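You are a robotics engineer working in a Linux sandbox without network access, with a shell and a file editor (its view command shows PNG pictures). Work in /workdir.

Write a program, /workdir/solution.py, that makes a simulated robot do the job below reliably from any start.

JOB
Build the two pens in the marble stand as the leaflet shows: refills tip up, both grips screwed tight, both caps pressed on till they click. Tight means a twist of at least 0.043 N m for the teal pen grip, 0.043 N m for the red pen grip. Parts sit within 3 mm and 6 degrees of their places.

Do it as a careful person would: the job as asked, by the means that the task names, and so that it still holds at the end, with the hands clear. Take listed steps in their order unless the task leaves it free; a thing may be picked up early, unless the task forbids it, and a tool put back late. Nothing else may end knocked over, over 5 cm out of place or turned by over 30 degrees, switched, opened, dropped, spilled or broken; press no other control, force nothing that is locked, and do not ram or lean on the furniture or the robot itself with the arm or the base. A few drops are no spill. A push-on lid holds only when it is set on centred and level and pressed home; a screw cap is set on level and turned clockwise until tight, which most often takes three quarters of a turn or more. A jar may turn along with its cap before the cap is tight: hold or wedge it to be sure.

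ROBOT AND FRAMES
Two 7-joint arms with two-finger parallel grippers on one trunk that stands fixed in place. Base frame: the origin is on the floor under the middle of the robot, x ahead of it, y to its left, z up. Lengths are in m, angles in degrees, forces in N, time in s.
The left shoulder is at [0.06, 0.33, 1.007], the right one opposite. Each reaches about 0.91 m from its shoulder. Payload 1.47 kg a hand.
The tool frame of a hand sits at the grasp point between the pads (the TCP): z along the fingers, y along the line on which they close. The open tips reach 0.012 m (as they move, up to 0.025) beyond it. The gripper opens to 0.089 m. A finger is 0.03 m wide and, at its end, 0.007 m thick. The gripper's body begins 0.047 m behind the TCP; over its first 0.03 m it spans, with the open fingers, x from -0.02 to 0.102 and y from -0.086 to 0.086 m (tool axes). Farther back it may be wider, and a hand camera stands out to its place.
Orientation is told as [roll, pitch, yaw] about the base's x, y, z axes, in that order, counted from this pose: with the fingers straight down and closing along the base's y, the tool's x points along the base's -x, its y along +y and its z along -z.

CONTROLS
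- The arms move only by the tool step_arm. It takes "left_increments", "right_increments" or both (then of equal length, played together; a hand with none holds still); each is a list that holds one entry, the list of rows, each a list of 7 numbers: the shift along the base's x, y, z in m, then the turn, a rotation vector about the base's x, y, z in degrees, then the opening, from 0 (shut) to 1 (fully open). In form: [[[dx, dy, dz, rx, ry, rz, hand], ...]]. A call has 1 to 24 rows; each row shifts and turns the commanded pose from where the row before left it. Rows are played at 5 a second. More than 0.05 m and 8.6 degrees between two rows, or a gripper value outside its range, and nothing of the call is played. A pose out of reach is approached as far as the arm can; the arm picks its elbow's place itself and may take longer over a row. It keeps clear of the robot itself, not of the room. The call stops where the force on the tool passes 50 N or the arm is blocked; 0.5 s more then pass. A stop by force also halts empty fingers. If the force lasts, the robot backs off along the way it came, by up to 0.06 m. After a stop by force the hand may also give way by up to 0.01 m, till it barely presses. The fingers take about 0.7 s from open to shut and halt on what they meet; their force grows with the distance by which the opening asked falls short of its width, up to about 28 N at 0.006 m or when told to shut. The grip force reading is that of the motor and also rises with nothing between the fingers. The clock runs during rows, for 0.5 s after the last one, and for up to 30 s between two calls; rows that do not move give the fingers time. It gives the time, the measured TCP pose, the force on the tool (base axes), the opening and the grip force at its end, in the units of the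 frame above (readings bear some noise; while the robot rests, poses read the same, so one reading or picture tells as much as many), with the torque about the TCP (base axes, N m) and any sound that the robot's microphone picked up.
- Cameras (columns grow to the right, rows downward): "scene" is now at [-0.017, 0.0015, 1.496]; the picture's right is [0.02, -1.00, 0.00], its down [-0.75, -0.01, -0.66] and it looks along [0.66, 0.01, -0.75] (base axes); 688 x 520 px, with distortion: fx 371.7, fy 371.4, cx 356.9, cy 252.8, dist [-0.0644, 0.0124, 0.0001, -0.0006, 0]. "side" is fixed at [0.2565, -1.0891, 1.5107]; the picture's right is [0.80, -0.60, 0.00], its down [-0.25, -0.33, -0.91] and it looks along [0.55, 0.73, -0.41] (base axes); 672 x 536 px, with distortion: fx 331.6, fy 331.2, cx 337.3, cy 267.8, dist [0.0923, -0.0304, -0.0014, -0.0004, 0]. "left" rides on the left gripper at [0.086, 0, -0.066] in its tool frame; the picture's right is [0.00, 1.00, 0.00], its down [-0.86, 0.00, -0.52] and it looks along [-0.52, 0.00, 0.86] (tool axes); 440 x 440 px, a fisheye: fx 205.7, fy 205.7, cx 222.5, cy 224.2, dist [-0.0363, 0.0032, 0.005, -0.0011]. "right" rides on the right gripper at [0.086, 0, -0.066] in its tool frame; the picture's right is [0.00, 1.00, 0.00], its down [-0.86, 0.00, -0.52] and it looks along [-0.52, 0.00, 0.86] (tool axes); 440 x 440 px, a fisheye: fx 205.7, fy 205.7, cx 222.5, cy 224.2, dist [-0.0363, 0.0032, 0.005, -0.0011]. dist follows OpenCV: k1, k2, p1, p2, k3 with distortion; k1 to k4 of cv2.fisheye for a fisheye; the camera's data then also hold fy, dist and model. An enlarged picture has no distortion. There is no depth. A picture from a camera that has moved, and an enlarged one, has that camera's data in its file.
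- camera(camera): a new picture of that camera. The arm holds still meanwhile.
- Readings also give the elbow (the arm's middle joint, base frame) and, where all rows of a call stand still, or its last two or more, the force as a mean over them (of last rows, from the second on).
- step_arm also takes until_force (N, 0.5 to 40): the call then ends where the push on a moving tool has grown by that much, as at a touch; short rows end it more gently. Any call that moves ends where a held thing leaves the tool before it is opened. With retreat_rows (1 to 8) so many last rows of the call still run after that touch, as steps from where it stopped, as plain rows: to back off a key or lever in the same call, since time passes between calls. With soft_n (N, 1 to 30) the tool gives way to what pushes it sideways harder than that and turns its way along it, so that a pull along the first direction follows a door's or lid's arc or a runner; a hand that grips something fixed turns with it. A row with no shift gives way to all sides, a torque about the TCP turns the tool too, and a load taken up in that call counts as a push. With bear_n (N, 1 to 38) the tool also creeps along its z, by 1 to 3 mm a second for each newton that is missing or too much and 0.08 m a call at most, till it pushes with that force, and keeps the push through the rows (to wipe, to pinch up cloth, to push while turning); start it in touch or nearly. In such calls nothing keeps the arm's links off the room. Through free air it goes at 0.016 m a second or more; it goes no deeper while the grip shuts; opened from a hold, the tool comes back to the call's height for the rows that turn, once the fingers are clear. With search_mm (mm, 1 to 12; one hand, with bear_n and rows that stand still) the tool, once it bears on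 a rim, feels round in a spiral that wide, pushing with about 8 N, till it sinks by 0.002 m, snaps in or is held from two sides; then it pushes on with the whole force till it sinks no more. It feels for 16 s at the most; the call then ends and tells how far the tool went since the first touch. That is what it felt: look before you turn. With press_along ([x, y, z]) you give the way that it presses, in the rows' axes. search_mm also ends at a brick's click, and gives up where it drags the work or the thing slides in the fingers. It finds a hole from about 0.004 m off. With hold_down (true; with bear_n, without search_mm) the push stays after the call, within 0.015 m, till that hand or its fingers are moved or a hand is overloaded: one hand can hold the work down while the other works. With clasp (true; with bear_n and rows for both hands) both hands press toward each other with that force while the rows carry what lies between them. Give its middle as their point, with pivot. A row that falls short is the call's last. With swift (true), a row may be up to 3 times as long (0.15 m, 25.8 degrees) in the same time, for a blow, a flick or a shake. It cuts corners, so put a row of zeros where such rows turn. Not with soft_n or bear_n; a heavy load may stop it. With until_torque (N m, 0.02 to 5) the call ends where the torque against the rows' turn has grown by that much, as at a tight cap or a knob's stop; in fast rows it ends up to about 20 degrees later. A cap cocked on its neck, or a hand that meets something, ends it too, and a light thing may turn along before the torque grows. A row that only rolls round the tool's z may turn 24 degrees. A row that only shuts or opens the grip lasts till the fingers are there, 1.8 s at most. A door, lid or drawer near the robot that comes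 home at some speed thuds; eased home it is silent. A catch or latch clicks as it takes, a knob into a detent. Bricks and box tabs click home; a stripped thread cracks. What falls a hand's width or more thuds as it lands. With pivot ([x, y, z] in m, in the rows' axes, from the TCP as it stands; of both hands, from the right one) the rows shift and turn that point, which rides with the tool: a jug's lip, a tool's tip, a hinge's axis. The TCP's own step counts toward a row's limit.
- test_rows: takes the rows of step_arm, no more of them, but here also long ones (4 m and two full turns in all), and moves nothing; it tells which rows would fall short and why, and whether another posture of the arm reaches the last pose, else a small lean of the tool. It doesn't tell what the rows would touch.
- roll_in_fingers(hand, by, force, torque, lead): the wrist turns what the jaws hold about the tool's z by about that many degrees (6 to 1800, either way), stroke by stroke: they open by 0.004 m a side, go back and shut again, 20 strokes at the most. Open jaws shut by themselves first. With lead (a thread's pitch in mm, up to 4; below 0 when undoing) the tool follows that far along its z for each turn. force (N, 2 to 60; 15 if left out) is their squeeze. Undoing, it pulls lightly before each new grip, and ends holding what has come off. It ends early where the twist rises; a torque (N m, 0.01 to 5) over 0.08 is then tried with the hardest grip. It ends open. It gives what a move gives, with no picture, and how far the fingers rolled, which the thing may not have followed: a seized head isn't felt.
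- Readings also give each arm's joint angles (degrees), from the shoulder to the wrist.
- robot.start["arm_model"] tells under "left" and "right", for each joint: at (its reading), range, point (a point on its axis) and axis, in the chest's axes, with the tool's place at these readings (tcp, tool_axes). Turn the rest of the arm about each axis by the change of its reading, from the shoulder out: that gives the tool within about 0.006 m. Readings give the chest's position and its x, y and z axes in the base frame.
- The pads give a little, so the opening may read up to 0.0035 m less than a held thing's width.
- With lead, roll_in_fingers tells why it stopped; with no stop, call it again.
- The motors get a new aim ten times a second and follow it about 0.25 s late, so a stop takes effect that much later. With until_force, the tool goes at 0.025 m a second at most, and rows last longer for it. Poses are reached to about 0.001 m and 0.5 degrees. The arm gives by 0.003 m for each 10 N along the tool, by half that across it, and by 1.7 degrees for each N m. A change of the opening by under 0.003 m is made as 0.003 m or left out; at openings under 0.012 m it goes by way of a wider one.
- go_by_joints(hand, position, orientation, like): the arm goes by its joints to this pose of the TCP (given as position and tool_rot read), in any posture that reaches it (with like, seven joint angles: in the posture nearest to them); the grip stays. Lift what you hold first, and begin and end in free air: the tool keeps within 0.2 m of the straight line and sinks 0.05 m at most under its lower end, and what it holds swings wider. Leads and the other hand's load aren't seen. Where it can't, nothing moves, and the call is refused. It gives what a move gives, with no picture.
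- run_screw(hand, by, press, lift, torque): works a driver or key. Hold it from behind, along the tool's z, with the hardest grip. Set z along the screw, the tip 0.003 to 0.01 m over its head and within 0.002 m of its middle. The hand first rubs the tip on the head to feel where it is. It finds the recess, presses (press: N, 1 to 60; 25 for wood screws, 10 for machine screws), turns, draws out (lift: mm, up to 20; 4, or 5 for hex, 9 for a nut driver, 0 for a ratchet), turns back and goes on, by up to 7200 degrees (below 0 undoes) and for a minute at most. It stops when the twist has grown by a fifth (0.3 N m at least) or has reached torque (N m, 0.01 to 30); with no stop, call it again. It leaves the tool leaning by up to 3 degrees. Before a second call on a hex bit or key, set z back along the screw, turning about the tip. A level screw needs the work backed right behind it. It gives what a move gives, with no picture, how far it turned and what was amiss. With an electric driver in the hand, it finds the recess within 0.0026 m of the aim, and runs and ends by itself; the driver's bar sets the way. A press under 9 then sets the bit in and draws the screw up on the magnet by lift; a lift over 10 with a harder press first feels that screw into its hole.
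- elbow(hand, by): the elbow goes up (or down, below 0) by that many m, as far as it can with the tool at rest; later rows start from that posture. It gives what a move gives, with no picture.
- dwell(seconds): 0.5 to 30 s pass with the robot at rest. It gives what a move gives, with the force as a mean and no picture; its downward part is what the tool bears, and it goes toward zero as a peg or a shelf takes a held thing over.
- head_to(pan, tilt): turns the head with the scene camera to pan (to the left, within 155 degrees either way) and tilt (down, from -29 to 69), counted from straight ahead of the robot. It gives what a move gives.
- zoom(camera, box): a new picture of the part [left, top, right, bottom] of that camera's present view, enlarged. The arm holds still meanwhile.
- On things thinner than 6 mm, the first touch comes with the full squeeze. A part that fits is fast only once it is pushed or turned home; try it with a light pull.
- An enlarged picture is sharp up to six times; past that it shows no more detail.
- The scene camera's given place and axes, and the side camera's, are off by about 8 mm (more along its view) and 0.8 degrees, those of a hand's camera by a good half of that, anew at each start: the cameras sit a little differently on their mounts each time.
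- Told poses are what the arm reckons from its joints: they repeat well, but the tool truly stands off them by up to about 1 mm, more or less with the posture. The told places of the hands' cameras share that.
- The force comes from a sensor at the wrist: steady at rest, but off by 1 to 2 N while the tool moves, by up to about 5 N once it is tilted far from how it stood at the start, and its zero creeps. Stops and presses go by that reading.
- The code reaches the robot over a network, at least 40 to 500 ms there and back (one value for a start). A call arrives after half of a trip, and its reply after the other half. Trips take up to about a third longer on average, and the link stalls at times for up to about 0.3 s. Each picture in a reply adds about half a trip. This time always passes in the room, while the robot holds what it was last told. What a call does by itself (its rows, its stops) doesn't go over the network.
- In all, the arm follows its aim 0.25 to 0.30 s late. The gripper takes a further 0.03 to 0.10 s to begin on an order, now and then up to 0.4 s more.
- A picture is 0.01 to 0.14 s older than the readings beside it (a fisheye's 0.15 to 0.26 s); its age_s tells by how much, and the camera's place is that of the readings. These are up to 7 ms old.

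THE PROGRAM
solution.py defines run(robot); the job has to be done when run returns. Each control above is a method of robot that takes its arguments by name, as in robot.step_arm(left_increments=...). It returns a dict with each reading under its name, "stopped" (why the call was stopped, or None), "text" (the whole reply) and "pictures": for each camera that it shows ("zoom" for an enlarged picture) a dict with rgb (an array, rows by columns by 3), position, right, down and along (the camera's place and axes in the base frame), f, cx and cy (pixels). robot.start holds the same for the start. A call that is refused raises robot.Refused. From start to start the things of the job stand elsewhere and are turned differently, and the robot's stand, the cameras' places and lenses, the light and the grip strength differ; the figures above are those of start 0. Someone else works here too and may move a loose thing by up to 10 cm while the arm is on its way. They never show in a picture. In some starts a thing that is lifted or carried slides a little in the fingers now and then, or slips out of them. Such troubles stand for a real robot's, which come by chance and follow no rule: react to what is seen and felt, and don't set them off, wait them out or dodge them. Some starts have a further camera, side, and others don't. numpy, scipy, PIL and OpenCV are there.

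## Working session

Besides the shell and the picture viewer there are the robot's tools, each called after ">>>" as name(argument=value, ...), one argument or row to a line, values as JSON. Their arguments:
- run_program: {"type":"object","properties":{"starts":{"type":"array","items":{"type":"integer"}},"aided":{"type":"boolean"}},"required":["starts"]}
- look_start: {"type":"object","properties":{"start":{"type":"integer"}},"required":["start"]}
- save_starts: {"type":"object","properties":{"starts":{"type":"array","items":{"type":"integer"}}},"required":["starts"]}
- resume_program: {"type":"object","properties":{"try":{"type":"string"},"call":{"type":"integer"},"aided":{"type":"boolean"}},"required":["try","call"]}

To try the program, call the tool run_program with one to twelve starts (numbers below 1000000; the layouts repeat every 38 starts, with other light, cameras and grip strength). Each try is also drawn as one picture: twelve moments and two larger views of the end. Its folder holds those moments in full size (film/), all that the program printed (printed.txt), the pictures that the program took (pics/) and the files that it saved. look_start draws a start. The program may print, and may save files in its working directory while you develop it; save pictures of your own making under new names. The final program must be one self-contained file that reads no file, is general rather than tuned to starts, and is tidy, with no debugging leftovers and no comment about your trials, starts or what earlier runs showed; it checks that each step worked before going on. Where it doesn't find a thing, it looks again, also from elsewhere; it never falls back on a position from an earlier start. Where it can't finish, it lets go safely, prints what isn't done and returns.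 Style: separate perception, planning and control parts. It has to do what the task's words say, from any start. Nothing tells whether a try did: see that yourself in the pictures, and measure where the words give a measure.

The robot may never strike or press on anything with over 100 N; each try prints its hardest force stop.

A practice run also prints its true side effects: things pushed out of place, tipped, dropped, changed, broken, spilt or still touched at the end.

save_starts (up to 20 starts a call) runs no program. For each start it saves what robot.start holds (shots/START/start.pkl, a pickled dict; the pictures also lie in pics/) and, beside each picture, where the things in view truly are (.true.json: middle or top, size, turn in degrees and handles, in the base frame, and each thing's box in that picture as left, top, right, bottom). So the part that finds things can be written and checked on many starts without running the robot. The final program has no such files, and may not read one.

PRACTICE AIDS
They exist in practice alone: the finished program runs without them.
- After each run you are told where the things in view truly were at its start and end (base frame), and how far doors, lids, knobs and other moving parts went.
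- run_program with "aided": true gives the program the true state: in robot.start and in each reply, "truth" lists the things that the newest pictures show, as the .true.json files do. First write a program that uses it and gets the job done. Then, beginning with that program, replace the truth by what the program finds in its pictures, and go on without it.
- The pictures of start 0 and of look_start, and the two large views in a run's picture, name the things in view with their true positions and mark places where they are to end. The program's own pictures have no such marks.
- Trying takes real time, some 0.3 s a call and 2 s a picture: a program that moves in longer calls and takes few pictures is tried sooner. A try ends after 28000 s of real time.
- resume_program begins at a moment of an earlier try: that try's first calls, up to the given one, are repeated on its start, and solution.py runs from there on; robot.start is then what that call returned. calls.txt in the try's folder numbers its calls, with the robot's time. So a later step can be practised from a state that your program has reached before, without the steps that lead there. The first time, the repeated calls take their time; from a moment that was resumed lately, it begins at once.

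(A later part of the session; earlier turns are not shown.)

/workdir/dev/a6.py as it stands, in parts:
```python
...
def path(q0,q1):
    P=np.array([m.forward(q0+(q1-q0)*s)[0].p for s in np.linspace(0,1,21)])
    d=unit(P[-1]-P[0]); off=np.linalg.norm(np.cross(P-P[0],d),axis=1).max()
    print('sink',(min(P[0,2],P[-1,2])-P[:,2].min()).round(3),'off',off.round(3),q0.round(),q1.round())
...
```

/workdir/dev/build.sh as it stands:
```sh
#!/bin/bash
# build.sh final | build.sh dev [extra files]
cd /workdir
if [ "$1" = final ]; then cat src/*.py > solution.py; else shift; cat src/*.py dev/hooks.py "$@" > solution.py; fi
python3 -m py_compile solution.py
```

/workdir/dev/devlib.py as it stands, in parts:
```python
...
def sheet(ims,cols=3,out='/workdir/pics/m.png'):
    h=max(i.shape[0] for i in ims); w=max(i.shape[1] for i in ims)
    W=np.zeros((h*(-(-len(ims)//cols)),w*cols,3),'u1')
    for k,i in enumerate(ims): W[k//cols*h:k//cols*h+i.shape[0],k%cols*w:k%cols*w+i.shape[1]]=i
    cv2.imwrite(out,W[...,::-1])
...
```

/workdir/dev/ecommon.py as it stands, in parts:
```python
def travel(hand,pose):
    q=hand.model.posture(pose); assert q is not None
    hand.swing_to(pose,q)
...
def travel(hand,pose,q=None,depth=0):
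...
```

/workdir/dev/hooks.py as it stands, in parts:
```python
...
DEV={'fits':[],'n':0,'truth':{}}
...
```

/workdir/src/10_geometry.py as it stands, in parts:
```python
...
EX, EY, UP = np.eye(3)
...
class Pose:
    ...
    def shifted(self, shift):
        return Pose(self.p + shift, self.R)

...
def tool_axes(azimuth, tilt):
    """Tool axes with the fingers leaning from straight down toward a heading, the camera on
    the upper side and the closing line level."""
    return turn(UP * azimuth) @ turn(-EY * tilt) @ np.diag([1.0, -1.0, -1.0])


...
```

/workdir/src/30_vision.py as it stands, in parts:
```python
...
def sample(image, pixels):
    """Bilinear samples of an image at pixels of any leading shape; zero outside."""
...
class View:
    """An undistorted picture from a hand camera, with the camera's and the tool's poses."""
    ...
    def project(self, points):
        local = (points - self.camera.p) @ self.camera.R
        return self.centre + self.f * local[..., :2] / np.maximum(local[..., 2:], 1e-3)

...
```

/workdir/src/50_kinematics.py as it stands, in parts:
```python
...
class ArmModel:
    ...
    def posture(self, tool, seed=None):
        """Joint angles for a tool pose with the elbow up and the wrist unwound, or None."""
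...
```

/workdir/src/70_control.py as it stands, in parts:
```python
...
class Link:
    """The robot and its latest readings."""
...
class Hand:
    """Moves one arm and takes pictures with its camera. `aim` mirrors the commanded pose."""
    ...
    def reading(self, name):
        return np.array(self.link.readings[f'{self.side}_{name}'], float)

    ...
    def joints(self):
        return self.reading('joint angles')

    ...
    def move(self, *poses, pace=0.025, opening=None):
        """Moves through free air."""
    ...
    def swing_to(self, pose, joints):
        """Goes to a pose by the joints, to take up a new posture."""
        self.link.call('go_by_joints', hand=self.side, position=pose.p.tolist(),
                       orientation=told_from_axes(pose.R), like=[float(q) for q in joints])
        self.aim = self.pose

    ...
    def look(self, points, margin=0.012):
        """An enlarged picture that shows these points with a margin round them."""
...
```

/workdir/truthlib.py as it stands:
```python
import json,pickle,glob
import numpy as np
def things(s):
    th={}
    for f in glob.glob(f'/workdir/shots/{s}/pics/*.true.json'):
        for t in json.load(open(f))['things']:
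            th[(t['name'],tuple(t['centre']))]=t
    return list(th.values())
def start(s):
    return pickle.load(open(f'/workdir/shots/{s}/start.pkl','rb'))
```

>>> resume_program(
  try="020_start12",
  call=481,
  aided=true,
)

```text
start 12: the program ran to its end; ended at 745 s after 16 calls; force stops 0; side effects: none; picture: runs/022_start12/film.png
truly, at the start (base frame, m): teal pen barrel middle [0.552, 0.181, 0.794], turned -96.0 degrees; brass ring middle [0.594, -0.081, 0.744], turned -162.0 degrees; pen refill middle [0.503, 0.239, 0.809], turned -96.0 degrees; red pen barrel middle [0.558, 0.233, 0.794], turned -96.0 degrees; brass ring middle [0.416, 0.007, 0.744], turned -46.0 degrees; pen refill middle [0.497, 0.187, 0.809], turned -96.0 degrees; teal pen grip middle [0.448, 0.245, 0.78], turned -96.0 degrees; teal pen cap middle [0.532, 0.09, 0.748], turned -57.0 degrees; red pen grip middle [0.443, 0.193, 0.78], turned -96.0 degrees; red pen cap middle [0.534, -0.205, 0.76], turned 62.0 degrees; marble pen stand middle [0.62, 0.035, 0.76], turned -90.0 degrees; peg board middle [0.577, -0.172, 0.752], turned -90.0 degrees; diamond border block middle [0.66, 0.46, 0.752], turned 89.0 degrees; leaflet middle [0.496, 0.73, 0.873], turned 90.0 degrees; barrel rack middle [0.5, 0.213, 0.754], turned -96.0 degrees; letter w block middle [0.729, 0.462, 0.752], turned 87.0 degrees
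truly, at the end (base frame, m): teal pen barrel middle [0.62, 0.08, 0.796], turned -90.0 degrees; brass ring middle [0.62, -0.01, 0.84], turned -133.0 degrees; red pen barrel middle [0.62, -0.01, 0.796], turned -90.0 degrees; brass ring middle [0.619, 0.08, 0.84], turned -32.0 degrees; pen refill middle [0.62, -0.011, 0.816], turned -122.0 degrees; teal pen grip middle [0.62, 0.08, 0.856], turned -83.0 degrees; teal pen cap middle [0.62, 0.081, 0.87], turned 168.0 degrees; red pen grip middle [0.442, 0.193, 0.78], turned -96.0 degrees; red pen cap middle [0.534, -0.205, 0.76], turned 62.0 degrees; marble pen stand middle [0.62, 0.035, 0.76], turned -90.0 degrees; leaflet middle [0.793, 0.002, 0.873], turned -92.0 degrees; barrel rack middle [0.499, 0.213, 0.754], turned -96.0 degrees; peg board middle [0.577, -0.172, 0.752], turned -90.0 degrees; letter w block middle [0.729, 0.384, 0.752], turned 86.0 degrees; letter m block middle [0.802, 0.384, 0.752], turned 87.0 degrees; diamond border block middle [0.66, 0.46, 0.752], turned 89.0 degrees
89 27.5 {}
push [622.4  79.4 883.5] aim-pose [ -4.3   0.3 -19.7] F [-2.1  5.3 26.8] T [0.5  0.2  0.11] op 0.0189 27.5 q [ 29.1  20.7  -2.5 113.2 -41.7  26.4  72.1]
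    TRUE teal pen cap [0.624, 0.08, 0.87] 167.0 2
   call 11 step_arm {} [0.6226, 0.0793, 0.8806] F [-2.1, 5.0, 27.2] T [0.49, 0.21, 0.1] op 0.0189 27.6 {}
push [622.6  79.3 880.6] aim-pose [ -4.5   0.4 -19.8] F [-2.1  5.  27.2] T [0.49 0.21 0.1 ] op 0.0189 27.6 q [ 29.2  21.   -2.7 113.2 -41.9  26.1  72.4]
    TRUE teal pen cap [0.624, 0.08, 0.87] 167.0 2
   call 12 step_arm {} [0.6228, 0.0792, 0.8805] F [-3.3, 5.8, 30.8] T [0.55, 0.31, 0.11] op 0.0189 27.9 {}
push [622.8  79.2 880.5] aim-pose [ -4.7   0.5 -22.7] F [-3.3  5.8 30.8] T [0.55 0.31 0.11] op 0.0189 27.9 q [ 29.2  21.1  -2.7 113.1 -41.9  26.1  72.4]
    TRUE teal pen cap [0.624, 0.08, 0.87] 167.0 2
clock: 740.9
left_position: [0.6228, 0.0792, 0.8805]
left_tool_rot: [0.5, 31.2, -169.3]
left_contact_force: [-3.3, 5.8, 30.8]
left_mean force: [-3.37, 5.82, 30.75]
left_torque: [0.55, 0.31, 0.11]
left_opening: 0.0189
left_finger_force: 27.9
left_joint angles: [29.2, 21.1, -2.7, 113.1, -41.9, 26.1, 72.4]
left_elbow: [0.196, 0.257, 1.2619]
right_position: [0.4194, -0.3799, 1.0307]
right_tool_rot: [-0.1, 20.1, -179.9]
right_contact_force: [0.2, -0.6, -0.1]
right_mean force: [0.19, -0.57, -0.1]
right_torque: [0.09, 0.02, 0.01]
right_opening: 0.0602
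right_finger_force: 0.0
right_joint angles: [-5.1, -38.5, -3.8, 146.5, 0.8, 52.1, -9.0]
right_elbow: [-0.081, -0.3211, 1.2689]
left joints allow a turn about the tool's z of: [260.0, -170.0]
chest position: [-0.0008, 0.0002, 1.0072]
chest axes: [[1.0, 0.0, 0.0007], [0.0, 1.0, -0.0001], [-0.0007, 0.0001, 1.0]]
head pan, tilt: [4.1, 52.8]
   call 13 step_arm {} [0.6228, 0.0792, 0.8805] F [-3.3, 5.9, 30.7] T [0.54, 0.29, 0.11] op 0.0189 27.7 {}
rest [622.8  79.2 880.5] aim-pose [ -4.7   0.5 -22.7] F [-3.3  5.9 30.7] T [0.54 0.29 0.11] op 0.0189 27.7 q [ 29.2  21.1  -2.7 113.1 -41.9  26.1  72.4]
    TRUE teal pen cap [0.624, 0.08, 0.87] 167.0 2
   call 14 step_arm {} [0.6225, 0.0799, 0.8811] F [-0.3, 1.5, 3.8] T [0.17, 0.18, 0.11] op 0.0189 28.0 {}
relaxed [622.5  79.9 881.1] aim-pose [ 0.3 -0.7 -0.6] F [-0.3  1.5  3.8] T [0.17 0.18 0.11] op 0.0189 28.0 q [ 29.3  20.8  -2.8 113.4 -42.2  26.1  72.3]
   call 15 step_arm {} [0.6223, 0.0801, 0.8811] F [1.2, -0.4, 0.0] T [0.04, 0.16, 0.07] op 0.0355 0.1 {}
    TRUE teal pen cap [0.62, 0.081, 0.87] 168.0 0
    TRUE teal pen barrel [0.62, 0.08, 0.796] -90.0 0
```

```bash
cd /workdir; cut -c1-220 runs/022_start12/printed.txt | head -40; ls runs/022_start12/pics
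```

```text
start [618.1  79.7 893.8] aim-pose [0. 0. 0.] F [ 1.  -0.3  0.2] T [0.03 0.15 0.07] op 0.0189 28.3 q [ 27.8  19.   -0.7 113.3 -38.3  28.4  68.6]
   call 1 step_arm {} [0.6185, 0.0787, 0.8937] F [0.8, 0.1, 4.3] T [0.07, 0.15, 0.06] op 0.0189 28.1 {}
push [618.5  78.7 893.7] aim-pose [-0.4  1.  -2.9] F [0.8 0.1 4.3] T [0.07 0.15 0.06] op 0.0189 28.1 q [ 28.   19.1  -0.8 113.3 -38.6  28.2  68.9]
    TRUE teal pen cap [0.621, 0.079, 0.872] 168.0 0
   call 2 step_arm {} [0.6189, 0.0784, 0.8935] F [0.2, 0.7, 8.0] T [0.08, 0.18, 0.05] op 0.0189 28.3 {}
push [618.9  78.4 893.5] aim-pose [-0.8  1.3 -5.7] F [0.2 0.7 8. ] T [0.08 0.18 0.05] op 0.0189 28.3 q [ 28.   19.2  -0.9 113.2 -38.9  28.1  69.1]
    TRUE teal pen cap [0.622, 0.079, 0.871] 168.0 0
   call 3 step_arm {} [0.6199, 0.0786, 0.8933] F [-0.6, 0.9, 11.4] T [0.07, 0.2, 0.05] op 0.0189 28.0 {}
push [619.9  78.6 893.3] aim-pose [-1.8  1.1 -8.5] F [-0.6  0.9 11.4] T [0.07 0.2  0.05] op 0.0189 28.0 q [ 28.   19.3  -1.  113.2 -39.   27.8  69.2]
    TRUE teal pen cap [0.623, 0.079, 0.871] 168.0 1
   call 4 step_arm {} [0.6199, 0.0783, 0.893] F [-1.4, 1.8, 15.1] T [0.08, 0.2, 0.04] op 0.0189 28.0 {}
push [619.9  78.3 893. ] aim-pose [ -1.8   1.4 -11.2] F [-1.4  1.8 15.1] T [0.08 0.2  0.04] op 0.0189 28.0 q [ 28.1  19.3  -1.2 113.3 -39.4  27.5  69.6]
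    TRUE teal pen cap [0.623, 0.079, 0.871] 168.0 1
   call 5 step_arm {} [0.6204, 0.0788, 0.892] F [-2.1, 3.0, 18.4] T [0.33, 0.3, 0.1] op 0.0189 27.8 {'heard': 'snap'}
push [620.4  78.8 892. ] aim-pose [ -2.3   0.9 -13.2] F [-2.1  3.  18.4] T [0.33 0.3  0.1 ] op 0.0189 27.8 q [ 28.3  19.6  -1.3 113.  -39.5  28.   69.8]
    TRUE teal pen cap [0.623, 0.079, 0.87] 167.0 1
   call 6 step_arm {} [0.6208, 0.0787, 0.8919] F [-2.5, 3.8, 21.9] T [0.36, 0.27, 0.13] op 0.0189 27.9 {}
push [620.8  78.7 891.9] aim-pose [ -2.7   1.  -16.1] F [-2.5  3.8 21.9] T [0.36 0.27 0.13] op 0.0189 27.9 q [ 28.5  19.6  -1.5 113.1 -40.   27.7  70.3]
    TRUE teal pen cap [0.623, 0.079, 0.87] 167.0 1
   call 7 step_arm {} [0.6217, 0.0791, 0.8913] F [-3.7, 4.3, 25.7] T [0.4, 0.25, 0.16] op 0.0192 27.9 {}
push [621.7  79.1 891.3] aim-pose [ -3.6   0.6 -18.5] F [-3.7  4.3 25.7] T [0.4  0.25 0.16] op 0.0192 27.9 q [ 28.6  19.8  -1.8 113.1 -40.3  27.4  70.7]
    TRUE teal pen cap [0.624, 0.08, 0.87] 166.0 2
   call 8 step_arm {} [0.622, 0.079, 0.8898] F [-2.8, 4.8, 26.5] T [0.42, 0.18, 0.12] op 0.0192 27.7 {}
push [622.   79.  889.8] aim-pose [ -3.9   0.7 -20. ] F [-2.8  4.8 26.5] T [0.42 0.18 0.12] op 0.0192 27.7 q [ 28.8  19.9  -2.  113.2 -40.9  27.   71.2]
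    TRUE teal pen cap [0.625, 0.08, 0.87] 167.0 2
   call 9 step_arm {} [0.622, 0.0789, 0.8868] F [-2.3, 5.2, 26.6] T [0.49, 0.19, 0.13] op 0.0189 28.2 {}
push [622.   78.9 886.8] aim-pose [ -3.9   0.8 -20. ] F [-2.3  5.2 26.6] T [0.49 0.19 0.13] op 0.0189 28.2 q [ 29.   20.3  -2.3 113.1 -41.4  26.8  71.7]
    TRUE teal pen cap [0.624, 0.079, 0.87] 167.0 2
   call 10 step_arm {} [0.6224, 0.0794, 0.8835] F [-2.1, 5.3, 26.8] T [0.5, 0.2, 0.11] op 0.0189 27.5 {}
push [622.4  79.4 883.5] aim-pose [ -4.3   0.3 -19.7] F [-2.1  5.3 26.8] T [0.5  0.2  0.11] op 0.0189 27.5 q [ 29.1  20.7  -2.5 113.2 -41.7  26.4  72.1]
    TRUE teal pen cap [0.624, 0.08, 0.87] 167.0 2
   call 11 step_arm {} [0.6226, 0.0793, 0.8806] F [-2.1, 5.0, 27.2] T [0.49, 0.21, 0.1] op 0.0189 27.6 {}
push [622.6  79.3 880.6] aim-pose [ -4.5   0.4 -19.8] F [-2.1  5.  27.2] T [0.49 0.21 0.1 ] op 0.0189 27.6 q [ 29.2  21.   -2.7 113.2 -41.9  26.1  72.4]
    TRUE teal pen cap [0.624, 0.08, 0.87] 167.0 2
   call 12 step_arm {} [0.6228, 0.0792, 0.8805] F [-3.3, 5.8, 30.8] T [0.55, 0.31, 0.11] op 0.0189 27.9 {}
push [622.8  79.2 880.5] aim-pose [ -4.7   0.5 -22.7] F [-3.3  5.8 30.8] T [0.55 0.31 0.11] op 0.0189 27.9 q [ 29.2  21.1  -2.7 113.1 -41.9  26.1  72.4]
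    TRUE teal pen cap [0.624, 0.08, 0.87] 167.0 2
clock: 740.9
left_position: [0.6228, 0.0792, 0.8805]
left_tool_rot: [0.5, 31.2, -169.3]
560_zoom.json
560_zoom.png
```

```bash
cd /workdir
python3 - <<'EOF'
import sys; sys.path.insert(0,'/workdir')
from truthlib import *
st=start(0)
print(st['arm_model']['left']['range'])
print([k for k in st])
for s in range(40):
    st=start(s)
    print(s,st['left_position'],st['left_tool_rot'],np.round(st['left_joint angles']).astype(int).tolist(),'|',st['right_position'],np.round(st['right_joint angles']).astype(int).tolist(), list(st['pictures']))
EOF
head -5 runs/022_start12/calls.txt; tail -3 runs/022_start12/calls.txt
```

```text
[[-175.0, 175.0], [-116.0, 118.0], [-175.0, 175.0], [-3.0, 181.0], [-175.0, 175.0], [-95.0, 178.0], [-175.0, 175.0]]
['stopped', 'text', 'clock', 'left_position', 'left_tool_rot', 'left_contact_force', 'left_torque', 'left_opening', 'left_finger_force', 'left_joint angles', 'left_elbow', 'right_position', 'right_tool_rot', 'right_contact_force', 'right_torque', 'right_opening', 'right_finger_force', 'right_joint angles', 'right_elbow', 'chest position', 'chest axes', 'head pan, tilt', 'pictures', 'arm_model']
0 [0.5679, 0.3232, 1.0157] [0.0, 0.0, 0.0] [-109, -27, 96, 101, 27, 78, 161] | [0.3875, -0.0565, 1.0631] [36, -10, 3, 112, 1, 78, -141] ['scene', 'right', 'left', 'side']
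1 [0.3784, 0.2657, 1.0744] [0.0, 0.0, 0.0] [50, -35, -28, 126, -16, 86, -152] | [0.3904, -0.0328, 1.0637] [38, -7, 4, 108, 0, 78, -138] ['scene', 'right', 'left', 'side']
2 [0.405, 0.2242, 1.0821] [0.0, -0.1, 0.0] [84, -40, -47, 119, -28, 91, -136] | [0.3847, -0.0765, 1.0641] [40, -13, -2, 115, -1, 78, -141] ['scene', 'right', 'left', 'side']
3 [0.4525, 0.2839, 1.0346] [0.0, 0.0, 0.0] [72, -30, -53, 121, -24, 79, -152] | [0.4396, -0.1447, 1.0339] [83, -18, -50, 117, -14, 75, -142] ['scene', 'right', 'left', 'side']
4 [0.4279, 0.1754, 1.0564] [0.0, 0.0, 0.0] [39, -16, -14, 118, -4, 77, -154] | [0.4241, -0.1853, 1.0716] [82, -28, -48, 116, -20, 84, -139] ['scene', 'right', 'left', 'side']
5 [0.4598, 0.4252, 1.0073] [0.0, -0.1, 0.0] [-64, -19, 45, 123, 14, 71, 155] | [0.3904, 0.0318, 1.0685] [43, 2, 4, 98, 0, 80, -132] ['scene', 'right', 'left', 'side']
6 [0.4107, 0.2136, 1.0926] [0.1, 0.0, -0.2] [79, -33, -44, 116, -22, 89, -140] | [0.3799, -0.0931, 1.0966] [45, -16, -7, 112, -2, 84, -142] ['scene', 'right', 'left', 'side']
7 [0.3558, 0.2959, 1.0899] [0.0, 0.0, 0.0] [80, -57, -40, 125, -34, 102, -133] | [0.4571, -0.075, 1.0349] [28, -1, 5, 107, 0, 74, -147] ['scene', 'right', 'left', 'side']
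8 [0.4183, 0.1976, 1.036] [0.0, -0.1, 0.0] [84, -34, -50, 123, -26, 81, -136] | [0.4482, -0.1146, 1.0529] [37, -7, -8, 110, -1, 77, -150] ['scene', 'right', 'left', 'side']
9 [0.4215, 0.192, 1.0077] [0.0, 0.0, 0.0] [38, -18, -15, 128, -5, 70, -155] | [0.4448, -0.1273, 1.0483] [47, -9, -18, 113, -3, 76, -150] ['scene', 'right', 'left', 'side']
10 [0.448, 0.2348, 1.0459] [0.0, 0.0, -0.1] [70, -24, -47, 119, -18, 79, -150] | [0.3735, -0.1199, 1.0913] [60, -21, -21, 116, -8, 84, -139] ['scene', 'right', 'left', 'side']
11 [0.4513, 0.286, 1.0284] [0.1, -0.1, -0.2] [41, -19, -30, 124, -10, 74, -165] | [0.461, -0.0422, 1.0047] [27, 3, 9, 107, -1, 70, -144] ['scene', 'right', 'left', 'side']
12 [0.4519, 0.4542, 1.0026] [0.0, 0.0, 0.0] [-25, -12, 6, 124, 2, 68, 161] | [0.4621, -0.0228, 1.0101] [29, 6, 9, 103, -1, 71, -142] ['scene', 'right', 'left', 'side']
13 [0.3877, 0.2521, 1.1] [0.0, 0.0, -0.1] [60, -34, -32, 120, -18, 90, -148] | [0.3829, -0.0814, 1.0968] [44, -14, -6, 110, -1, 84, -141] ['scene', 'right', 'left', 'side']
14 [0.4389, 0.2378, 1.0934] [-0.2, -0.1, 0.0] [62, -23, -39, 113, -14, 85, -153] | [0.3764, -0.1082, 1.0626] [48, -18, -11, 119, -4, 79, -142] ['scene', 'right', 'left', 'side']
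15 [0.4437, 0.4131, 1.0856] [0.0, 0.0, 0.0] [-66, -24, 43, 114, 16, 85, 152] | [0.4581, -0.0643, 1.0116] [30, 0, 4, 109, 0, 70, -146] ['scene', 'right', 'left', 'side']
16 [0.4262, 0.3224, 1.0251] [0.0, -0.1, 0.0] [-56, -34, 45, 128, 24, 78, 159] | [0.4616, -0.0338, 1.0285] [28, 4, 9, 102, -1, 74, -143] ['scene', 'right', 'left', 'side']
17 [0.4314, 0.1684, 1.0323] [0.0, 0.1, 0.1] [40, -15, -14, 121, -4, 73, -153] | [0.3723, -0.1211, 1.0935] [60, -21, -21, 116, -8, 84, -139] ['scene', 'right', 'left', 'side']
18 [0.3496, 0.3033, 1.0999] [0.0, 0.0, 0.0] [71, -52, -37, 125, -29, 100, -140] | [0.4628, -0.0012, 1.0041] [26, 9, 14, 101, -2, 71, -139] ['scene', 'right', 'left', 'side']
19 [0.358, 0.2938, 1.0959] [0.1, 0.0, 0.0] [66, -47, -36, 125, -26, 96, -143] | [0.4623, -0.0245, 1.051] [25, 5, 13, 97, -1, 78, -142] ['scene', 'right', 'left', 'side']
20 [0.4117, 0.3585, 1.0999] [0.0, 0.0, 0.0] [-64, -36, 41, 117, 23, 91, 152] | [0.456, -0.079, 1.0352] [27, -2, 5, 108, 0, 74, -148] ['scene', 'right', 'left', 'side']
21 [0.3626, 0.2875, 1.1] [0.0, 0.0, 0.0] [62, -44, -34, 124, -23, 95, -146] | [0.4412, -0.1402, 1.0115] [83, -16, -51, 120, -14, 71, -142] ['scene', 'right', 'left', 'side']
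22 [0.384, 0.2573, 1.0996] [0.1, 0.1, -0.2] [60, -35, -32, 121, -18, 90, -148] | [0.4513, -0.1028, 1.0056] [30, -4, 0, 116, 0, 69, -150] ['scene', 'right', 'left', 'side']
23 [0.3772, 0.2677, 1.1] [0.0, 0.0, 0.0] [33, -31, -16, 122, -8, 88, -160] | [0.3764, -0.1093, 1.0679] [48, -19, -11, 119, -4, 79, -142] ['scene', 'right', 'left', 'side']
24 [0.4151, 0.2059, 1.047] [-0.1, 0.0, 0.1] [38, -21, -16, 124, -6, 76, -155] | [0.4358, -0.1559, 1.0488] [86, -22, -52, 116, -18, 79, -140] ['scene', 'right', 'left', 'side']
25 [0.384, 0.2575, 1.0869] [0.2, -0.1, 0.0] [82, -48, -44, 122, -31, 96, -134] | [0.4524, -0.0979, 0.9922] [30, -4, 0, 117, 0, 67, -149] ['scene', 'right', 'left', 'side']
26 [0.4012, 0.2938, 1.0393] [0.0, 0.0, 0.0] [65, -40, -44, 129, -27, 84, -148] | [0.3881, -0.0516, 1.0892] [36, -9, 4, 107, 1, 82, -140] ['scene', 'right', 'left', 'side']
27 [0.5394, 0.3235, 1.0114] [0.0, -0.1, 0.2] [102, -39, -81, 107, -39, 83, -150] | [0.4476, -0.1203, 1.0529] [43, -8, -13, 111, -2, 76, -150] ['scene', 'right', 'left', 'side']
28 [0.4068, 0.3242, 1.0314] [0.0, 0.0, 0.0] [74, -50, -51, 128, -37, 90, -143] | [0.3876, -0.0562, 1.0591] [36, -10, 4, 113, 1, 78, -141] ['scene', 'right', 'left', 'side']
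29 [0.4072, 0.2199, 1.0999] [0.0, 0.0, 0.0] [36, -23, -15, 116, -6, 85, -157] | [0.4645, -0.6508, 0.99] [-35, 8, -3, 103, 0, 69, 141] ['scene', 'right', 'left', 'side']
30 [0.4765, 0.3643, 1.0517] [-0.1, 0.1, -0.1] [-60, -19, 48, 115, 14, 78, 163] | [0.4626, -0.0165, 1.0184] [29, 6, 9, 101, -1, 73, -141] ['scene', 'right', 'left', 'side']
31 [0.4099, 0.2149, 1.0203] [0.0, 0.1, 0.2] [38, -22, -16, 129, -6, 72, -156] | [0.4223, -0.1896, 1.0555] [82, -29, -48, 119, -22, 82, -139] ['scene', 'right', 'left', 'side']
32 [0.4202, 0.3452, 1.0619] [0.0, 0.0, -0.1] [71, -45, -50, 122, -33, 91, -150] | [0.4525, -0.097, 0.9961] [30, -4, 0, 116, 0, 67, -149] ['scene', 'right', 'left', 'side']
33 [0.4089, 0.2165, 1.0526] [0.0, 0.0, 0.0] [78, -35, -45, 123, -24, 83, -139] | [0.4524, -0.0972, 0.9952] [26, -4, 4, 116, 0, 67, -150] ['scene', 'right', 'left', 'side']
34 [0.4302, 0.3171, 1.0221] [0.1, -0.1, 0.0] [68, -38, -51, 127, -29, 81, -151] | [0.4511, -0.1031, 1.0409] [30, -5, 0, 111, 0, 75, -150] ['scene', 'right', 'left', 'side']
35 [0.4073, 0.2199, 1.0866] [0.1, 0.0, 0.1] [85, -38, -47, 117, -27, 91, -136] | [0.3883, -0.0508, 1.0501] [36, -9, 4, 113, 1, 76, -140] ['scene', 'right', 'left', 'side']
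36 [0.3493, 0.3033, 1.0997] [0.0, 0.0, 0.0] [54, -45, -30, 126, -20, 94, -150] | [0.3862, -0.0691, 1.085] [37, -12, 2, 110, 0, 82, -142] ['scene', 'right', 'left', 'side']
37 [0.3896, 0.2495, 1.0612] [0.0, -0.1, 0.0] [66, -38, -38, 126, -22, 85, -144] | [0.4457, -0.1243, 0.9904] [40, -7, -11, 121, -2, 66, -151] ['scene', 'right', 'left', 'side']
38 [0.4688, 0.3848, 1.0359] [0.0, 0.0, 0.0] [-34, -14, 24, 119, 6, 74, 167] | [0.3892, -0.0424, 1.0968] [37, -8, 4, 104, 0, 84, -139] ['scene', 'right', 'left', 'side']
39 [0.4005, 0.3484, 1.0827] [0.0, 0.0, 0.0] [-50, -34, 34, 122, 18, 87, 158] | [0.4628, -0.0211, 1.0611] [25, 6, 13, 95, -1, 80, -142] ['scene', 'right', 'left', 'side']
1 4.1 s go_by_joints
2 7.8 s go_by_joints
3 10.1 s go_by_joints
4 10.2 s zoom
5 12.7 s go_by_joints
495 743.0 s step_arm
496 744.7 s step_arm
497 744.8 s zoom
```

```bash
cd /workdir; python3 - <<'EOF'
import sys; sys.path.insert(0,'/workdir')
from truthlib import *
for s in range(38):
    T=things(s)
    S=[t for t in T if t['name']=='marble pen stand']
    print(s,[(t['name'][:8],t['centre'],t['yaw'],t['size']) for t in T if t['name'] in('leaflet','marble pen stand','peg board')])
import collections
print(collections.Counter(t['name'] for s in range(38) for t in things(s)))
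EOF
cat dev/e3.py dev/mont.py
```

```text
0 []
1 []
2 [('peg boar', [0.62, -0.2, 0.752], -90.0, [0.096, 0.11, 0.024]), ('marble p', [0.67, -0.015, 0.76], -90.0, [0.17, 0.08, 0.04])]
3 [('marble p', [0.72, -0.115, 0.76], -90.0, [0.17, 0.08, 0.04]), ('leaflet', [0.596, 0.58, 0.873], 90.0, [0.42, 0.193, 0.265])]
4 [('peg boar', [0.72, -0.25, 0.752], -90.0, [0.096, 0.11, 0.024])]
5 [('marble p', [0.62, 0.085, 0.76], -90.0, [0.17, 0.08, 0.04]), ('peg boar', [0.57, -0.1, 0.752], -90.0, [0.096, 0.11, 0.024])]
6 [('peg boar', [0.635, -0.081, 0.752], -88.0, [0.096, 0.11, 0.024])]
7 [('marble p', [0.67, -0.015, 0.76], -90.0, [0.17, 0.08, 0.04]), ('peg boar', [0.62, -0.2, 0.752], -90.0, [0.096, 0.11, 0.024]), ('leaflet', [0.835, 0.063, 0.873], -90.0, [0.42, 0.193, 0.265])]
8 [('marble p', [0.72, -0.015, 0.76], -90.0, [0.17, 0.08, 0.04]), ('peg boar', [0.737, -0.218, 0.752], -90.0, [0.096, 0.11, 0.024])]
9 [('peg boar', [0.621, -0.295, 0.752], -101.0, [0.096, 0.11, 0.024]), ('marble p', [0.72, -0.115, 0.76], -90.0, [0.17, 0.08, 0.04])]
10 [('marble p', [0.67, -0.065, 0.76], -90.0, [0.17, 0.08, 0.04])]
11 [('peg boar', [0.554, -0.196, 0.752], -103.0, [0.096, 0.11, 0.024]), ('marble p', [0.67, -0.015, 0.76], -90.0, [0.17, 0.08, 0.04])]
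12 [('marble p', [0.62, 0.035, 0.76], -90.0, [0.17, 0.08, 0.04]), ('peg boar', [0.577, -0.172, 0.752], -90.0, [0.096, 0.11, 0.024]), ('leaflet', [0.496, 0.73, 0.873], 90.0, [0.42, 0.193, 0.265])]
13 [('peg boar', [0.507, -0.085, 0.752], -90.0, [0.096, 0.11, 0.024])]
14 [('peg boar', [0.534, -0.253, 0.752], -88.0, [0.096, 0.11, 0.024]), ('marble p', [0.62, -0.065, 0.76], -90.0, [0.17, 0.08, 0.04])]
15 [('peg boar', [0.72, -0.15, 0.752], -90.0, [0.096, 0.11, 0.024]), ('marble p', [0.77, 0.035, 0.76], -90.0, [0.17, 0.08, 0.04])]
16 [('marble p', [0.67, 0.035, 0.76], -90.0, [0.17, 0.08, 0.04]), ('peg boar', [0.65, -0.132, 0.752], -104.0, [0.096, 0.11, 0.024])]
17 [('marble p', [0.67, -0.115, 0.76], -90.0, [0.17, 0.08, 0.04])]
18 [('peg boar', [0.72, -0.1, 0.752], -90.0, [0.096, 0.11, 0.024]), ('marble p', [0.77, 0.085, 0.76], -90.0, [0.17, 0.08, 0.04])]
19 [('peg boar', [0.72, -0.1, 0.752], -90.0, [0.096, 0.11, 0.024]), ('marble p', [0.77, 0.085, 0.76], -90.0, [0.17, 0.08, 0.04])]
20 [('peg boar', [0.744, -0.142, 0.752], -82.0, [0.096, 0.11, 0.024]), ('marble p', [0.77, 0.035, 0.76], -90.0, [0.17, 0.08, 0.04])]
21 [('peg boar', [0.588, -0.099, 0.752], -67.0, [0.096, 0.11, 0.024]), ('marble p', [0.72, -0.015, 0.76], -90.0, [0.17, 0.08, 0.04])]
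22 [('peg boar', [0.62, -0.1, 0.752], -90.0, [0.096, 0.11, 0.024]), ('marble p', [0.67, 0.085, 0.76], -90.0, [0.17, 0.08, 0.04])]
23 [('peg boar', [0.67, -0.2, 0.752], -90.0, [0.096, 0.11, 0.024])]
24 [('peg boar', [0.62, -0.25, 0.752], -90.0, [0.096, 0.11, 0.024]), ('marble p', [0.67, -0.065, 0.76], -90.0, [0.17, 0.08, 0.04])]
25 [('peg boar', [0.584, -0.115, 0.752], -108.0, [0.096, 0.11, 0.024]), ('marble p', [0.72, 0.035, 0.76], -90.0, [0.17, 0.08, 0.04])]
26 [('leaflet', [0.546, 0.63, 0.873], 90.0, [0.42, 0.193, 0.265]), ('marble p', [0.67, -0.065, 0.76], -90.0, [0.17, 0.08, 0.04])]
27 [('peg boar', [0.536, -0.082, 0.752], -101.0, [0.096, 0.11, 0.024]), ('marble p', [0.67, 0.035, 0.76], -90.0, [0.17, 0.08, 0.04])]
28 [('peg boar', [0.605, -0.152, 0.752], -74.0, [0.096, 0.11, 0.024]), ('marble p', [0.67, 0.035, 0.76], -90.0, [0.17, 0.08, 0.04])]
29 [('leaflet', [0.596, -0.93, 0.873], 90.0, [0.42, 0.193, 0.265])]
30 [('marble p', [0.62, 0.035, 0.76], -90.0, [0.17, 0.08, 0.04]), ('peg boar', [0.57, -0.15, 0.752], -90.0, [0.096, 0.11, 0.024])]
31 [('peg boar', [0.67, -0.25, 0.752], -90.0, [0.096, 0.11, 0.024]), ('marble p', [0.72, -0.065, 0.76], -90.0, [0.17, 0.08, 0.04])]
32 [('marble p', [0.62, -0.015, 0.76], -90.0, [0.17, 0.08, 0.04]), ('peg boar', [0.587, -0.214, 0.752], -86.0, [0.096, 0.11, 0.024]), ('leaflet', [0.809, 0.037, 0.873], -83.0, [0.42, 0.193, 0.265]), ('leaflet', [0.496, 0.68, 0.873], 90.0, [0.42, 0.193, 0.265])]
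33 [('peg boar', [0.67, -0.15, 0.752], -90.0, [0.096, 0.11, 0.024]), ('marble p', [0.72, 0.035, 0.76], -90.0, [0.17, 0.08, 0.04])]
34 [('peg boar', [0.67, -0.1, 0.752], -90.0, [0.096, 0.11, 0.024]), ('marble p', [0.72, 0.085, 0.76], -90.0, [0.17, 0.08, 0.04])]
35 [('peg boar', [0.67, -0.2, 0.752], -90.0, [0.096, 0.11, 0.024]), ('marble p', [0.72, -0.015, 0.76], -90.0, [0.17, 0.08, 0.04])]
36 [('peg boar', [0.556, -0.139, 0.752], -94.0, [0.096, 0.11, 0.024]), ('marble p', [0.62, 0.035, 0.76], -90.0, [0.17, 0.08, 0.04])]
37 [('marble p', [0.72, -0.065, 0.76], -90.0, [0.17, 0.08, 0.04]), ('peg boar', [0.696, -0.232, 0.752], -99.0, [0.096, 0.11, 0.024])]
Counter({'pen refill': 76, 'brass ring': 72, 'teal pen barrel': 38, 'red pen barrel': 38, 'teal pen grip': 38, 'teal pen cap': 38, 'red pen grip': 38, 'red pen cap': 38, 'barrel rack': 35, 'peg board': 31, 'marble pen stand': 31, 'diamond border block': 16, 'letter w block': 13, 'leaflet': 7, 'letter r block': 1, 'letter m block': 1, 'lantern roof': 1})
def run(robot):
    x=X(robot)
    K={h:Kin(robot.start,h) for h in('left','right')}
    h='left'; p=[0.5,0.3,1.03]
    R=toolR(0,30,True)
    q,e=K[h].ik(np.array(p),R,[0,0,0,100,0,50,0])
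    x.joints(h,p,R,q)
    x.move('right',[0.4,-0.3,1.05])
    P=np.array([0.62,0.08,0.78]); R=toolR(0,30,True); base=P+[0,0,0.07]
    rng=np.random.default_rng(0)
    x.move(h,base,R); print(*x.err(h)); x.zoom(h,P,36,'a')
    x.still(h,2); print(*x.err(h)); x.zoom(h,P,36,'a')
    for size,n in ((0.03,1),(0.003,1),(0.003,4),(0.0015,1),(0.001,1),(0.0007,1),(0.0004,1)):
        print('size',size,n)
        for i in range(6):
            d=rng.normal(size=3); d*=size/np.linalg.norm(d)
            if size>0.01: d=(base+d/2)-x.cmd[h][0]
            x.rows(h,[[*(d/n),0,0,0,1]]*n); e1=x.err(h)
            x.still(h,1); print((d*1000).round(1),*e1,'|',*x.err(h))
            if size in(0.001,0.0004,0.03): x.zoom(h,P,36,'s%g'%size)
    print('descend')
    for i in range(10):
        x.rows(h,[[0,0,-0.001,0,0,0,1]]*2); print(*x.err(h)); x.zoom(h,P,36,'d')
    x.save()
import sys,glob
from PIL import Image, ImageDraw
def mont(fs,out,cols=3,size=None):
    ims=[Image.open(f).convert('RGB') for f in fs]
    if size: ims=[i.resize((size,int(size*i.height/i.width))) for i in ims]
    w=max(i.width for i in ims); h=max(i.height for i in ims)
    W=Image.new('RGB',(w*cols,h*((len(ims)+cols-1)//cols)))
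    for k,(i,f) in enumerate(zip(ims,fs)):
        ImageDraw.Draw(i).text((3,3),f.split('/')[-1],fill=(255,255,0))
        W.paste(i,((k%cols)*w,(k//cols)*h))
    W.save(out)
if __name__=='__main__':
    mont(sys.argv[3:],'/workdir/pics/m.png',int(sys.argv[1]),int(sys.argv[2]) or None)
```

```bash
cd /workdir; cat > dev/e14.py <<'EOF'
def run(robot):
    link=Link(robot); L,R=Hand(link,'left'),Hand(link,'right')
    out={'views':[],'truth':{}}
    for h,s in ((L,1),(R,-1)):
        h.move(h.aim.shifted(UP*(1.13-h.aim.p[2])),pace=0.045)
    for h,s in ((R,-1),(L,1)):
        T=Pose(np.array([0.48,0.18*s,1.13]),tool_axes(0,15))
        if h is R: T0=Pose(np.array([0.45,-0.3,1.13]),tool_axes(0,15))
        else: T0=T
        q=h.model.posture(T0)
        try: h.swing_to(T0,q); print('swing ok')
        except Trouble as e:
            print('swing refused'); travel(h,T0)
        print(h.side,q.round(),h.joints.round(),h.reading('elbow'))
    travel(R,Pose(np.array([0.48,-0.18,1.13]),tool_axes(0,15)))
    for h,s in ((L,1),(R,-1)):
        for x0,x1 in ((0.36,0.61),(0.61,0.90)):
            for y0,y1 in ((0.15,0.44),(-0.13,0.15),(-0.42,-0.13)):
                v=h.look([[x,y*s,0.75] for x in(x0,x1) for y in(y0,y1)],0.004)
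                out['views'].append(dict(side=h.side,rgb=v.rgb.astype('u1'),f=v.f,c=v.centre,cp=v.camera.p,cR=v.camera.R,tp=v.tool.p,tR=v.tool.R,op=v.opening))
                for t in DEV['truth']: out['truth'][(t['name'],tuple(t['centre']))]=t
    pickle.dump(out,open('survey.pkl','wb'))
EOF
dev/build.sh dev dev/ecommon.py dev/e14.py
```

```text
(no output)
```

>>> run_program(
  starts=[39,84,123,67],
  aided=true,
)

```text
start 39: the program ran to its end; ended at 18 s after 17 calls; force stops 0; side effects: none; picture: runs/023_start39/film.png
truly, at the start (base frame, m): teal pen barrel middle [0.661, 0.224, 0.794], turned -79.0 degrees; brass ring middle [0.612, 0.029, 0.744], turned 177.0 degrees; pen refill middle [0.597, 0.264, 0.809], turned -79.0 degrees; red pen barrel middle [0.65, 0.275, 0.794], turned -79.0 degrees; brass ring middle [0.531, 0.035, 0.744], turned 31.0 degrees; pen refill middle [0.607, 0.213, 0.809], turned -79.0 degrees; teal pen grip middle [0.543, 0.253, 0.78], turned -79.0 degrees; teal pen cap middle [0.555, -0.043, 0.748], turned -65.0 degrees; red pen grip middle [0.553, 0.202, 0.78], turned -79.0 degrees; red pen cap middle [0.699, -0.096, 0.756], turned 19.0 degrees; barrel rack middle [0.602, 0.239, 0.754], turned -79.0 degrees; marble pen stand middle [0.72, 0.035, 0.76], turned -90.0 degrees; peg board middle [0.687, -0.156, 0.752], turned -90.0 degrees
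truly, at the end (base frame, m): teal pen barrel middle [0.661, 0.224, 0.794], turned -79.0 degrees; brass ring middle [0.612, 0.029, 0.744], turned 177.0 degrees; pen refill middle [0.597, 0.264, 0.809], turned -79.0 degrees; red pen barrel middle [0.65, 0.275, 0.794], turned -79.0 degrees; brass ring middle [0.531, 0.035, 0.744], turned 31.0 degrees; pen refill middle [0.607, 0.213, 0.809], turned -79.0 degrees; teal pen grip middle [0.543, 0.253, 0.78], turned -79.0 degrees; teal pen cap middle [0.555, -0.043, 0.748], turned -65.0 degrees; red pen grip middle [0.553, 0.202, 0.78], turned -79.0 degrees; red pen cap middle [0.699, -0.096, 0.756], turned 19.0 degrees; barrel rack middle [0.602, 0.239, 0.754], turned -79.0 degrees; peg board middle [0.687, -0.156, 0.752], turned -90.0 degrees
swing ok
right [  3. -28.   1. 121.  -1.  72.   5.] [  2. -28.   2. 121.   0.  72.   4.] [-0.0329 -0.3321  1.2901]
swing ok
left [ 16. -17.   6. 112.  -4.  71.  22.] [ 14. -17.   7. 112.  -4.  71.  22.] [0.023  0.333  1.3019]
   travel want [ 16 -17   5 112  -4  71  22] got [  6 -17  14 112  -1  72  20]

start 84: the program ran to its end; ended at 15 s after 17 calls; force stops 0; side effects: none; picture: runs/023_start84/film.png
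truly, at the start (base frame, m): teal pen barrel middle [0.688, 0.151, 0.794], turned -76.0 degrees; brass ring middle [0.512, -0.226, 0.744], turned -108.0 degrees; pen refill middle [0.622, 0.189, 0.809], turned -76.0 degrees; red pen barrel middle [0.675, 0.202, 0.794], turned -76.0 degrees; brass ring middle [0.639, -0.12, 0.744], turned -170.0 degrees; pen refill middle [0.634, 0.138, 0.809], turned -76.0 degrees; teal pen grip middle [0.568, 0.176, 0.78], turned -76.0 degrees; teal pen cap middle [0.809, -0.269, 0.748], turned -33.0 degrees; red pen grip middle [0.581, 0.125, 0.78], turned -76.0 degrees; red pen cap middle [0.558, -0.178, 0.748], turned 3.0 degrees; barrel rack middle [0.628, 0.163, 0.754], turned -76.0 degrees
truly, at the end (base frame, m): teal pen barrel middle [0.688, 0.151, 0.794], turned -76.0 degrees; brass ring middle [0.512, -0.226, 0.744], turned -108.0 degrees; pen refill middle [0.622, 0.189, 0.809], turned -76.0 degrees; red pen barrel middle [0.675, 0.202, 0.794], turned -76.0 degrees; brass ring middle [0.639, -0.12, 0.744], turned -170.0 degrees; pen refill middle [0.634, 0.138, 0.809], turned -76.0 degrees; teal pen grip middle [0.568, 0.176, 0.78], turned -76.0 degrees; teal pen cap middle [0.809, -0.269, 0.748], turned -33.0 degrees; red pen grip middle [0.581, 0.125, 0.78], turned -76.0 degrees; red pen cap middle [0.558, -0.178, 0.748], turned 3.0 degrees; barrel rack middle [0.628, 0.163, 0.754], turned -76.0 degrees
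swing ok
right [  3. -28.   1. 121.  -1.  72.   5.] [  3. -28.   2. 121.  -0.  72.   4.] [-0.032  -0.3339  1.29  ]
swing ok
left [ 16. -17.   5. 112.  -4.  71.  22.] [ 18. -17.   4. 112.  -4.  71.  23.] [0.0248 0.3379 1.3021]
   travel want [ 16 -17   5 112  -4  71  22] got [  6 -18  13 112  -1  71  20]

start 123: the program ran to its end; ended at 16 s after 17 calls; force stops 0; side effects: none; picture: runs/023_start123/film.png
truly, at the start (base frame, m): teal pen barrel middle [0.686, 0.082, 0.794], turned -91.0 degrees; pen refill middle [0.632, 0.135, 0.809], turned -91.0 degrees; red pen barrel middle [0.687, 0.134, 0.794], turned -91.0 degrees; brass ring middle [0.638, -0.081, 0.744], turned 84.0 degrees; pen refill middle [0.631, 0.083, 0.809], turned -91.0 degrees; teal pen grip middle [0.577, 0.136, 0.78], turned -91.0 degrees; teal pen cap middle [0.596, -0.288, 0.76], turned 87.0 degrees; red pen grip middle [0.576, 0.084, 0.78], turned -91.0 degrees; red pen cap middle [0.564, -0.215, 0.748], turned -2.0 degrees; leaflet middle [0.596, -0.98, 0.873], turned 90.0 degrees; barrel rack middle [0.632, 0.109, 0.754], turned -91.0 degrees
truly, at the end (base frame, m): teal pen barrel middle [0.686, 0.082, 0.794], turned -91.0 degrees; brass ring middle [0.711, -0.289, 0.744], turned -172.0 degrees; pen refill middle [0.632, 0.135, 0.809], turned -91.0 degrees; red pen barrel middle [0.687, 0.134, 0.794], turned -91.0 degrees; pen refill middle [0.631, 0.083, 0.809], turned -91.0 degrees; teal pen grip middle [0.577, 0.136, 0.78], turned -91.0 degrees; teal pen cap middle [0.596, -0.288, 0.76], turned 87.0 degrees; red pen grip middle [0.576, 0.084, 0.78], turned -91.0 degrees; red pen cap middle [0.564, -0.215, 0.748], turned -2.0 degrees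; barrel rack middle [0.632, 0.109, 0.754], turned -91.0 degrees; peg board middle [0.621, -0.295, 0.752], turned -101.0 degrees; marble pen stand middle [0.72, -0.115, 0.76], turned -90.0 degrees
swing ok
right [  3. -28.   1. 121.  -1.  72.   5.] [  4. -28.   1. 121.  -0.  72.   4.] [-0.032  -0.335   1.2899]
swing ok
left [ 16. -17.   5. 112.  -4.  71.  22.] [ 18. -17.   4. 112.  -5.  71.  23.] [0.0249 0.337  1.3031]
   travel want [ 16 -17   5 112  -4  71  22] got [  7 -17  13 112  -2  71  20]

start 67: the program ran to its end; ended at 15 s after 17 calls; force stops 0; side effects: none; picture: runs/023_start67/film.png
truly, at the start (base frame, m): teal pen barrel middle [0.733, 0.144, 0.794], turned -69.0 degrees; brass ring middle [0.783, -0.181, 0.744], turned 178.0 degrees; pen refill middle [0.663, 0.173, 0.809], turned -69.0 degrees; red pen barrel middle [0.715, 0.192, 0.794], turned -69.0 degrees; brass ring middle [0.699, -0.189, 0.744], turned -83.0 degrees; pen refill middle [0.682, 0.124, 0.809], turned -69.0 degrees; teal pen grip middle [0.612, 0.154, 0.78], turned -69.0 degrees; teal pen cap middle [0.657, -0.192, 0.748], turned 9.0 degrees; red pen grip middle [0.63, 0.105, 0.78], turned -69.0 degrees; red pen cap middle [0.635, 0.016, 0.748], turned -2.0 degrees; peg board middle [0.595, -0.245, 0.752], turned -82.0 degrees; marble pen stand middle [0.72, -0.065, 0.76], turned -90.0 degrees; barrel rack middle [0.672, 0.149, 0.754], turned -69.0 degrees
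truly, at the end (base frame, m): teal pen barrel middle [0.733, 0.144, 0.794], turned -69.0 degrees; brass ring middle [0.783, -0.181, 0.744], turned 178.0 degrees; pen refill middle [0.663, 0.173, 0.809], turned -69.0 degrees; red pen barrel middle [0.715, 0.192, 0.794], turned -69.0 degrees; brass ring middle [0.699, -0.189, 0.744], turned -83.0 degrees; pen refill middle [0.682, 0.124, 0.809], turned -69.0 degrees; teal pen grip middle [0.612, 0.154, 0.78], turned -69.0 degrees; teal pen cap middle [0.657, -0.192, 0.748], turned 9.0 degrees; red pen grip middle [0.63, 0.105, 0.78], turned -69.0 degrees; red pen cap middle [0.635, 0.016, 0.748], turned -2.0 degrees; peg board middle [0.595, -0.245, 0.752], turned -82.0 degrees; barrel rack middle [0.672, 0.149, 0.754], turned -69.0 degrees
swing ok
right [  3. -28.   1. 121.  -1.  72.   5.] [  3. -28.   1. 121.  -1.  72.   5.] [-0.0309 -0.3338  1.2899]
swing ok
left [ 16. -17.   5. 112.  -4.  71.  22.] [ 14. -17.   7. 112.  -4.  71.  22.] [0.0239 0.3331 1.3021]
   travel want [ 16 -17   5 112  -4  71  22] got [  7 -18  13 112  -1  70  20]
```

```bash
cd /workdir; ls -la --time-style=full-iso runs | tail -6
```

```text
drwxr-xr-x  4 agent agent 4096 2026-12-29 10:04:53.732347817 +0000 021_start12
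drwxr-xr-x  4 agent agent 4096 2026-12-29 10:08:37.832337753 +0000 022_start12
drwxr-xr-x  4 agent agent 4096 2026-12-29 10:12:59.108326019 +0000 023_start123
drwxr-xr-x  4 agent agent 4096 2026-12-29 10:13:01.992325889 +0000 023_start39
drwxr-xr-x  4 agent agent 4096 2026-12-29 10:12:59.120326018 +0000 023_start67
drwxr-xr-x  4 agent agent 4096 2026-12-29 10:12:59.816325987 +0000 023_start84
```

```bash
cd /workdir; cat >> dev/devlib.py <<'EOF'
def load_survey(d):
    o=pickle.load(open(d+'/survey.pkl','rb')); V={'left':[],'right':[]}
    for e in o['views']:
        V[e['side']].append(View(dict(rgb=e['rgb'],f=e['f'],cx=e['c'][0],cy=e['c'][1]),Pose(e['cp'],e['cR']),Pose(e['tp'],e['tR']),e['op']))
    return V,list(o['truth'].values())
EOF
cat > dev/a7.py <<'EOF'
exec(open('/workdir/dev/devlib.py').read())
ims=[]
for d in sys.argv[1:]:
    V,T=load_survey('/workdir/runs/'+d)
    for side in V:
        X,Y=np.meshgrid(np.arange(0.92,0.34,-0.001),np.arange(0.44,-0.44,-0.001),indexing='ij'); P=np.dstack([X,Y,0*X+0.745])
        im=np.zeros(P.shape,'f4'); best=np.zeros(X.shape)+9
        for v in V[side]:
            px=v.project(P); ok=(px>1).all(-1)&(px<438).all(-1); r=abs(px-220).max(-1)/220
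            m=ok&(r<best); im[m]=sample(v.rgb,px)[m]; best[m]=r[m]
            print(side,round(v.f),v.rgb.mean((0,1)).round(),end=' ')
        print()
        ims.append(im.astype('u1'))
sheet(ims,2)
EOF
python3 dev/a7.py 023_start39 023_start84
```

```text
left 615 [133. 121. 109.] left 626 [119. 115. 111.] left 397 [112. 109. 106.] left 315 [145. 141. 137.] left 210 [154. 156. 156.] left 240 [147. 150. 151.] 
right 611 [107. 116. 121.] right 624 [113. 117. 117.] right 395 [114. 113. 108.] right 315 [117. 133. 144.] right 209 [141. 145. 143.] right 241 [137. 142. 142.] 
left 614 [116. 111. 103.] left 631 [116. 112. 106.] left 402 [107. 107. 104.] left 317 [135. 135. 131.] left 209 [133. 138. 138.] left 241 [128. 134. 136.] 
right 616 [101. 100.  97.] right 628 [105. 101.  93.] right 398 [112. 104.  92.] right 319 [111. 119. 121.] right 210 [135. 131. 122.] right 239 [127. 124. 116.] 
```

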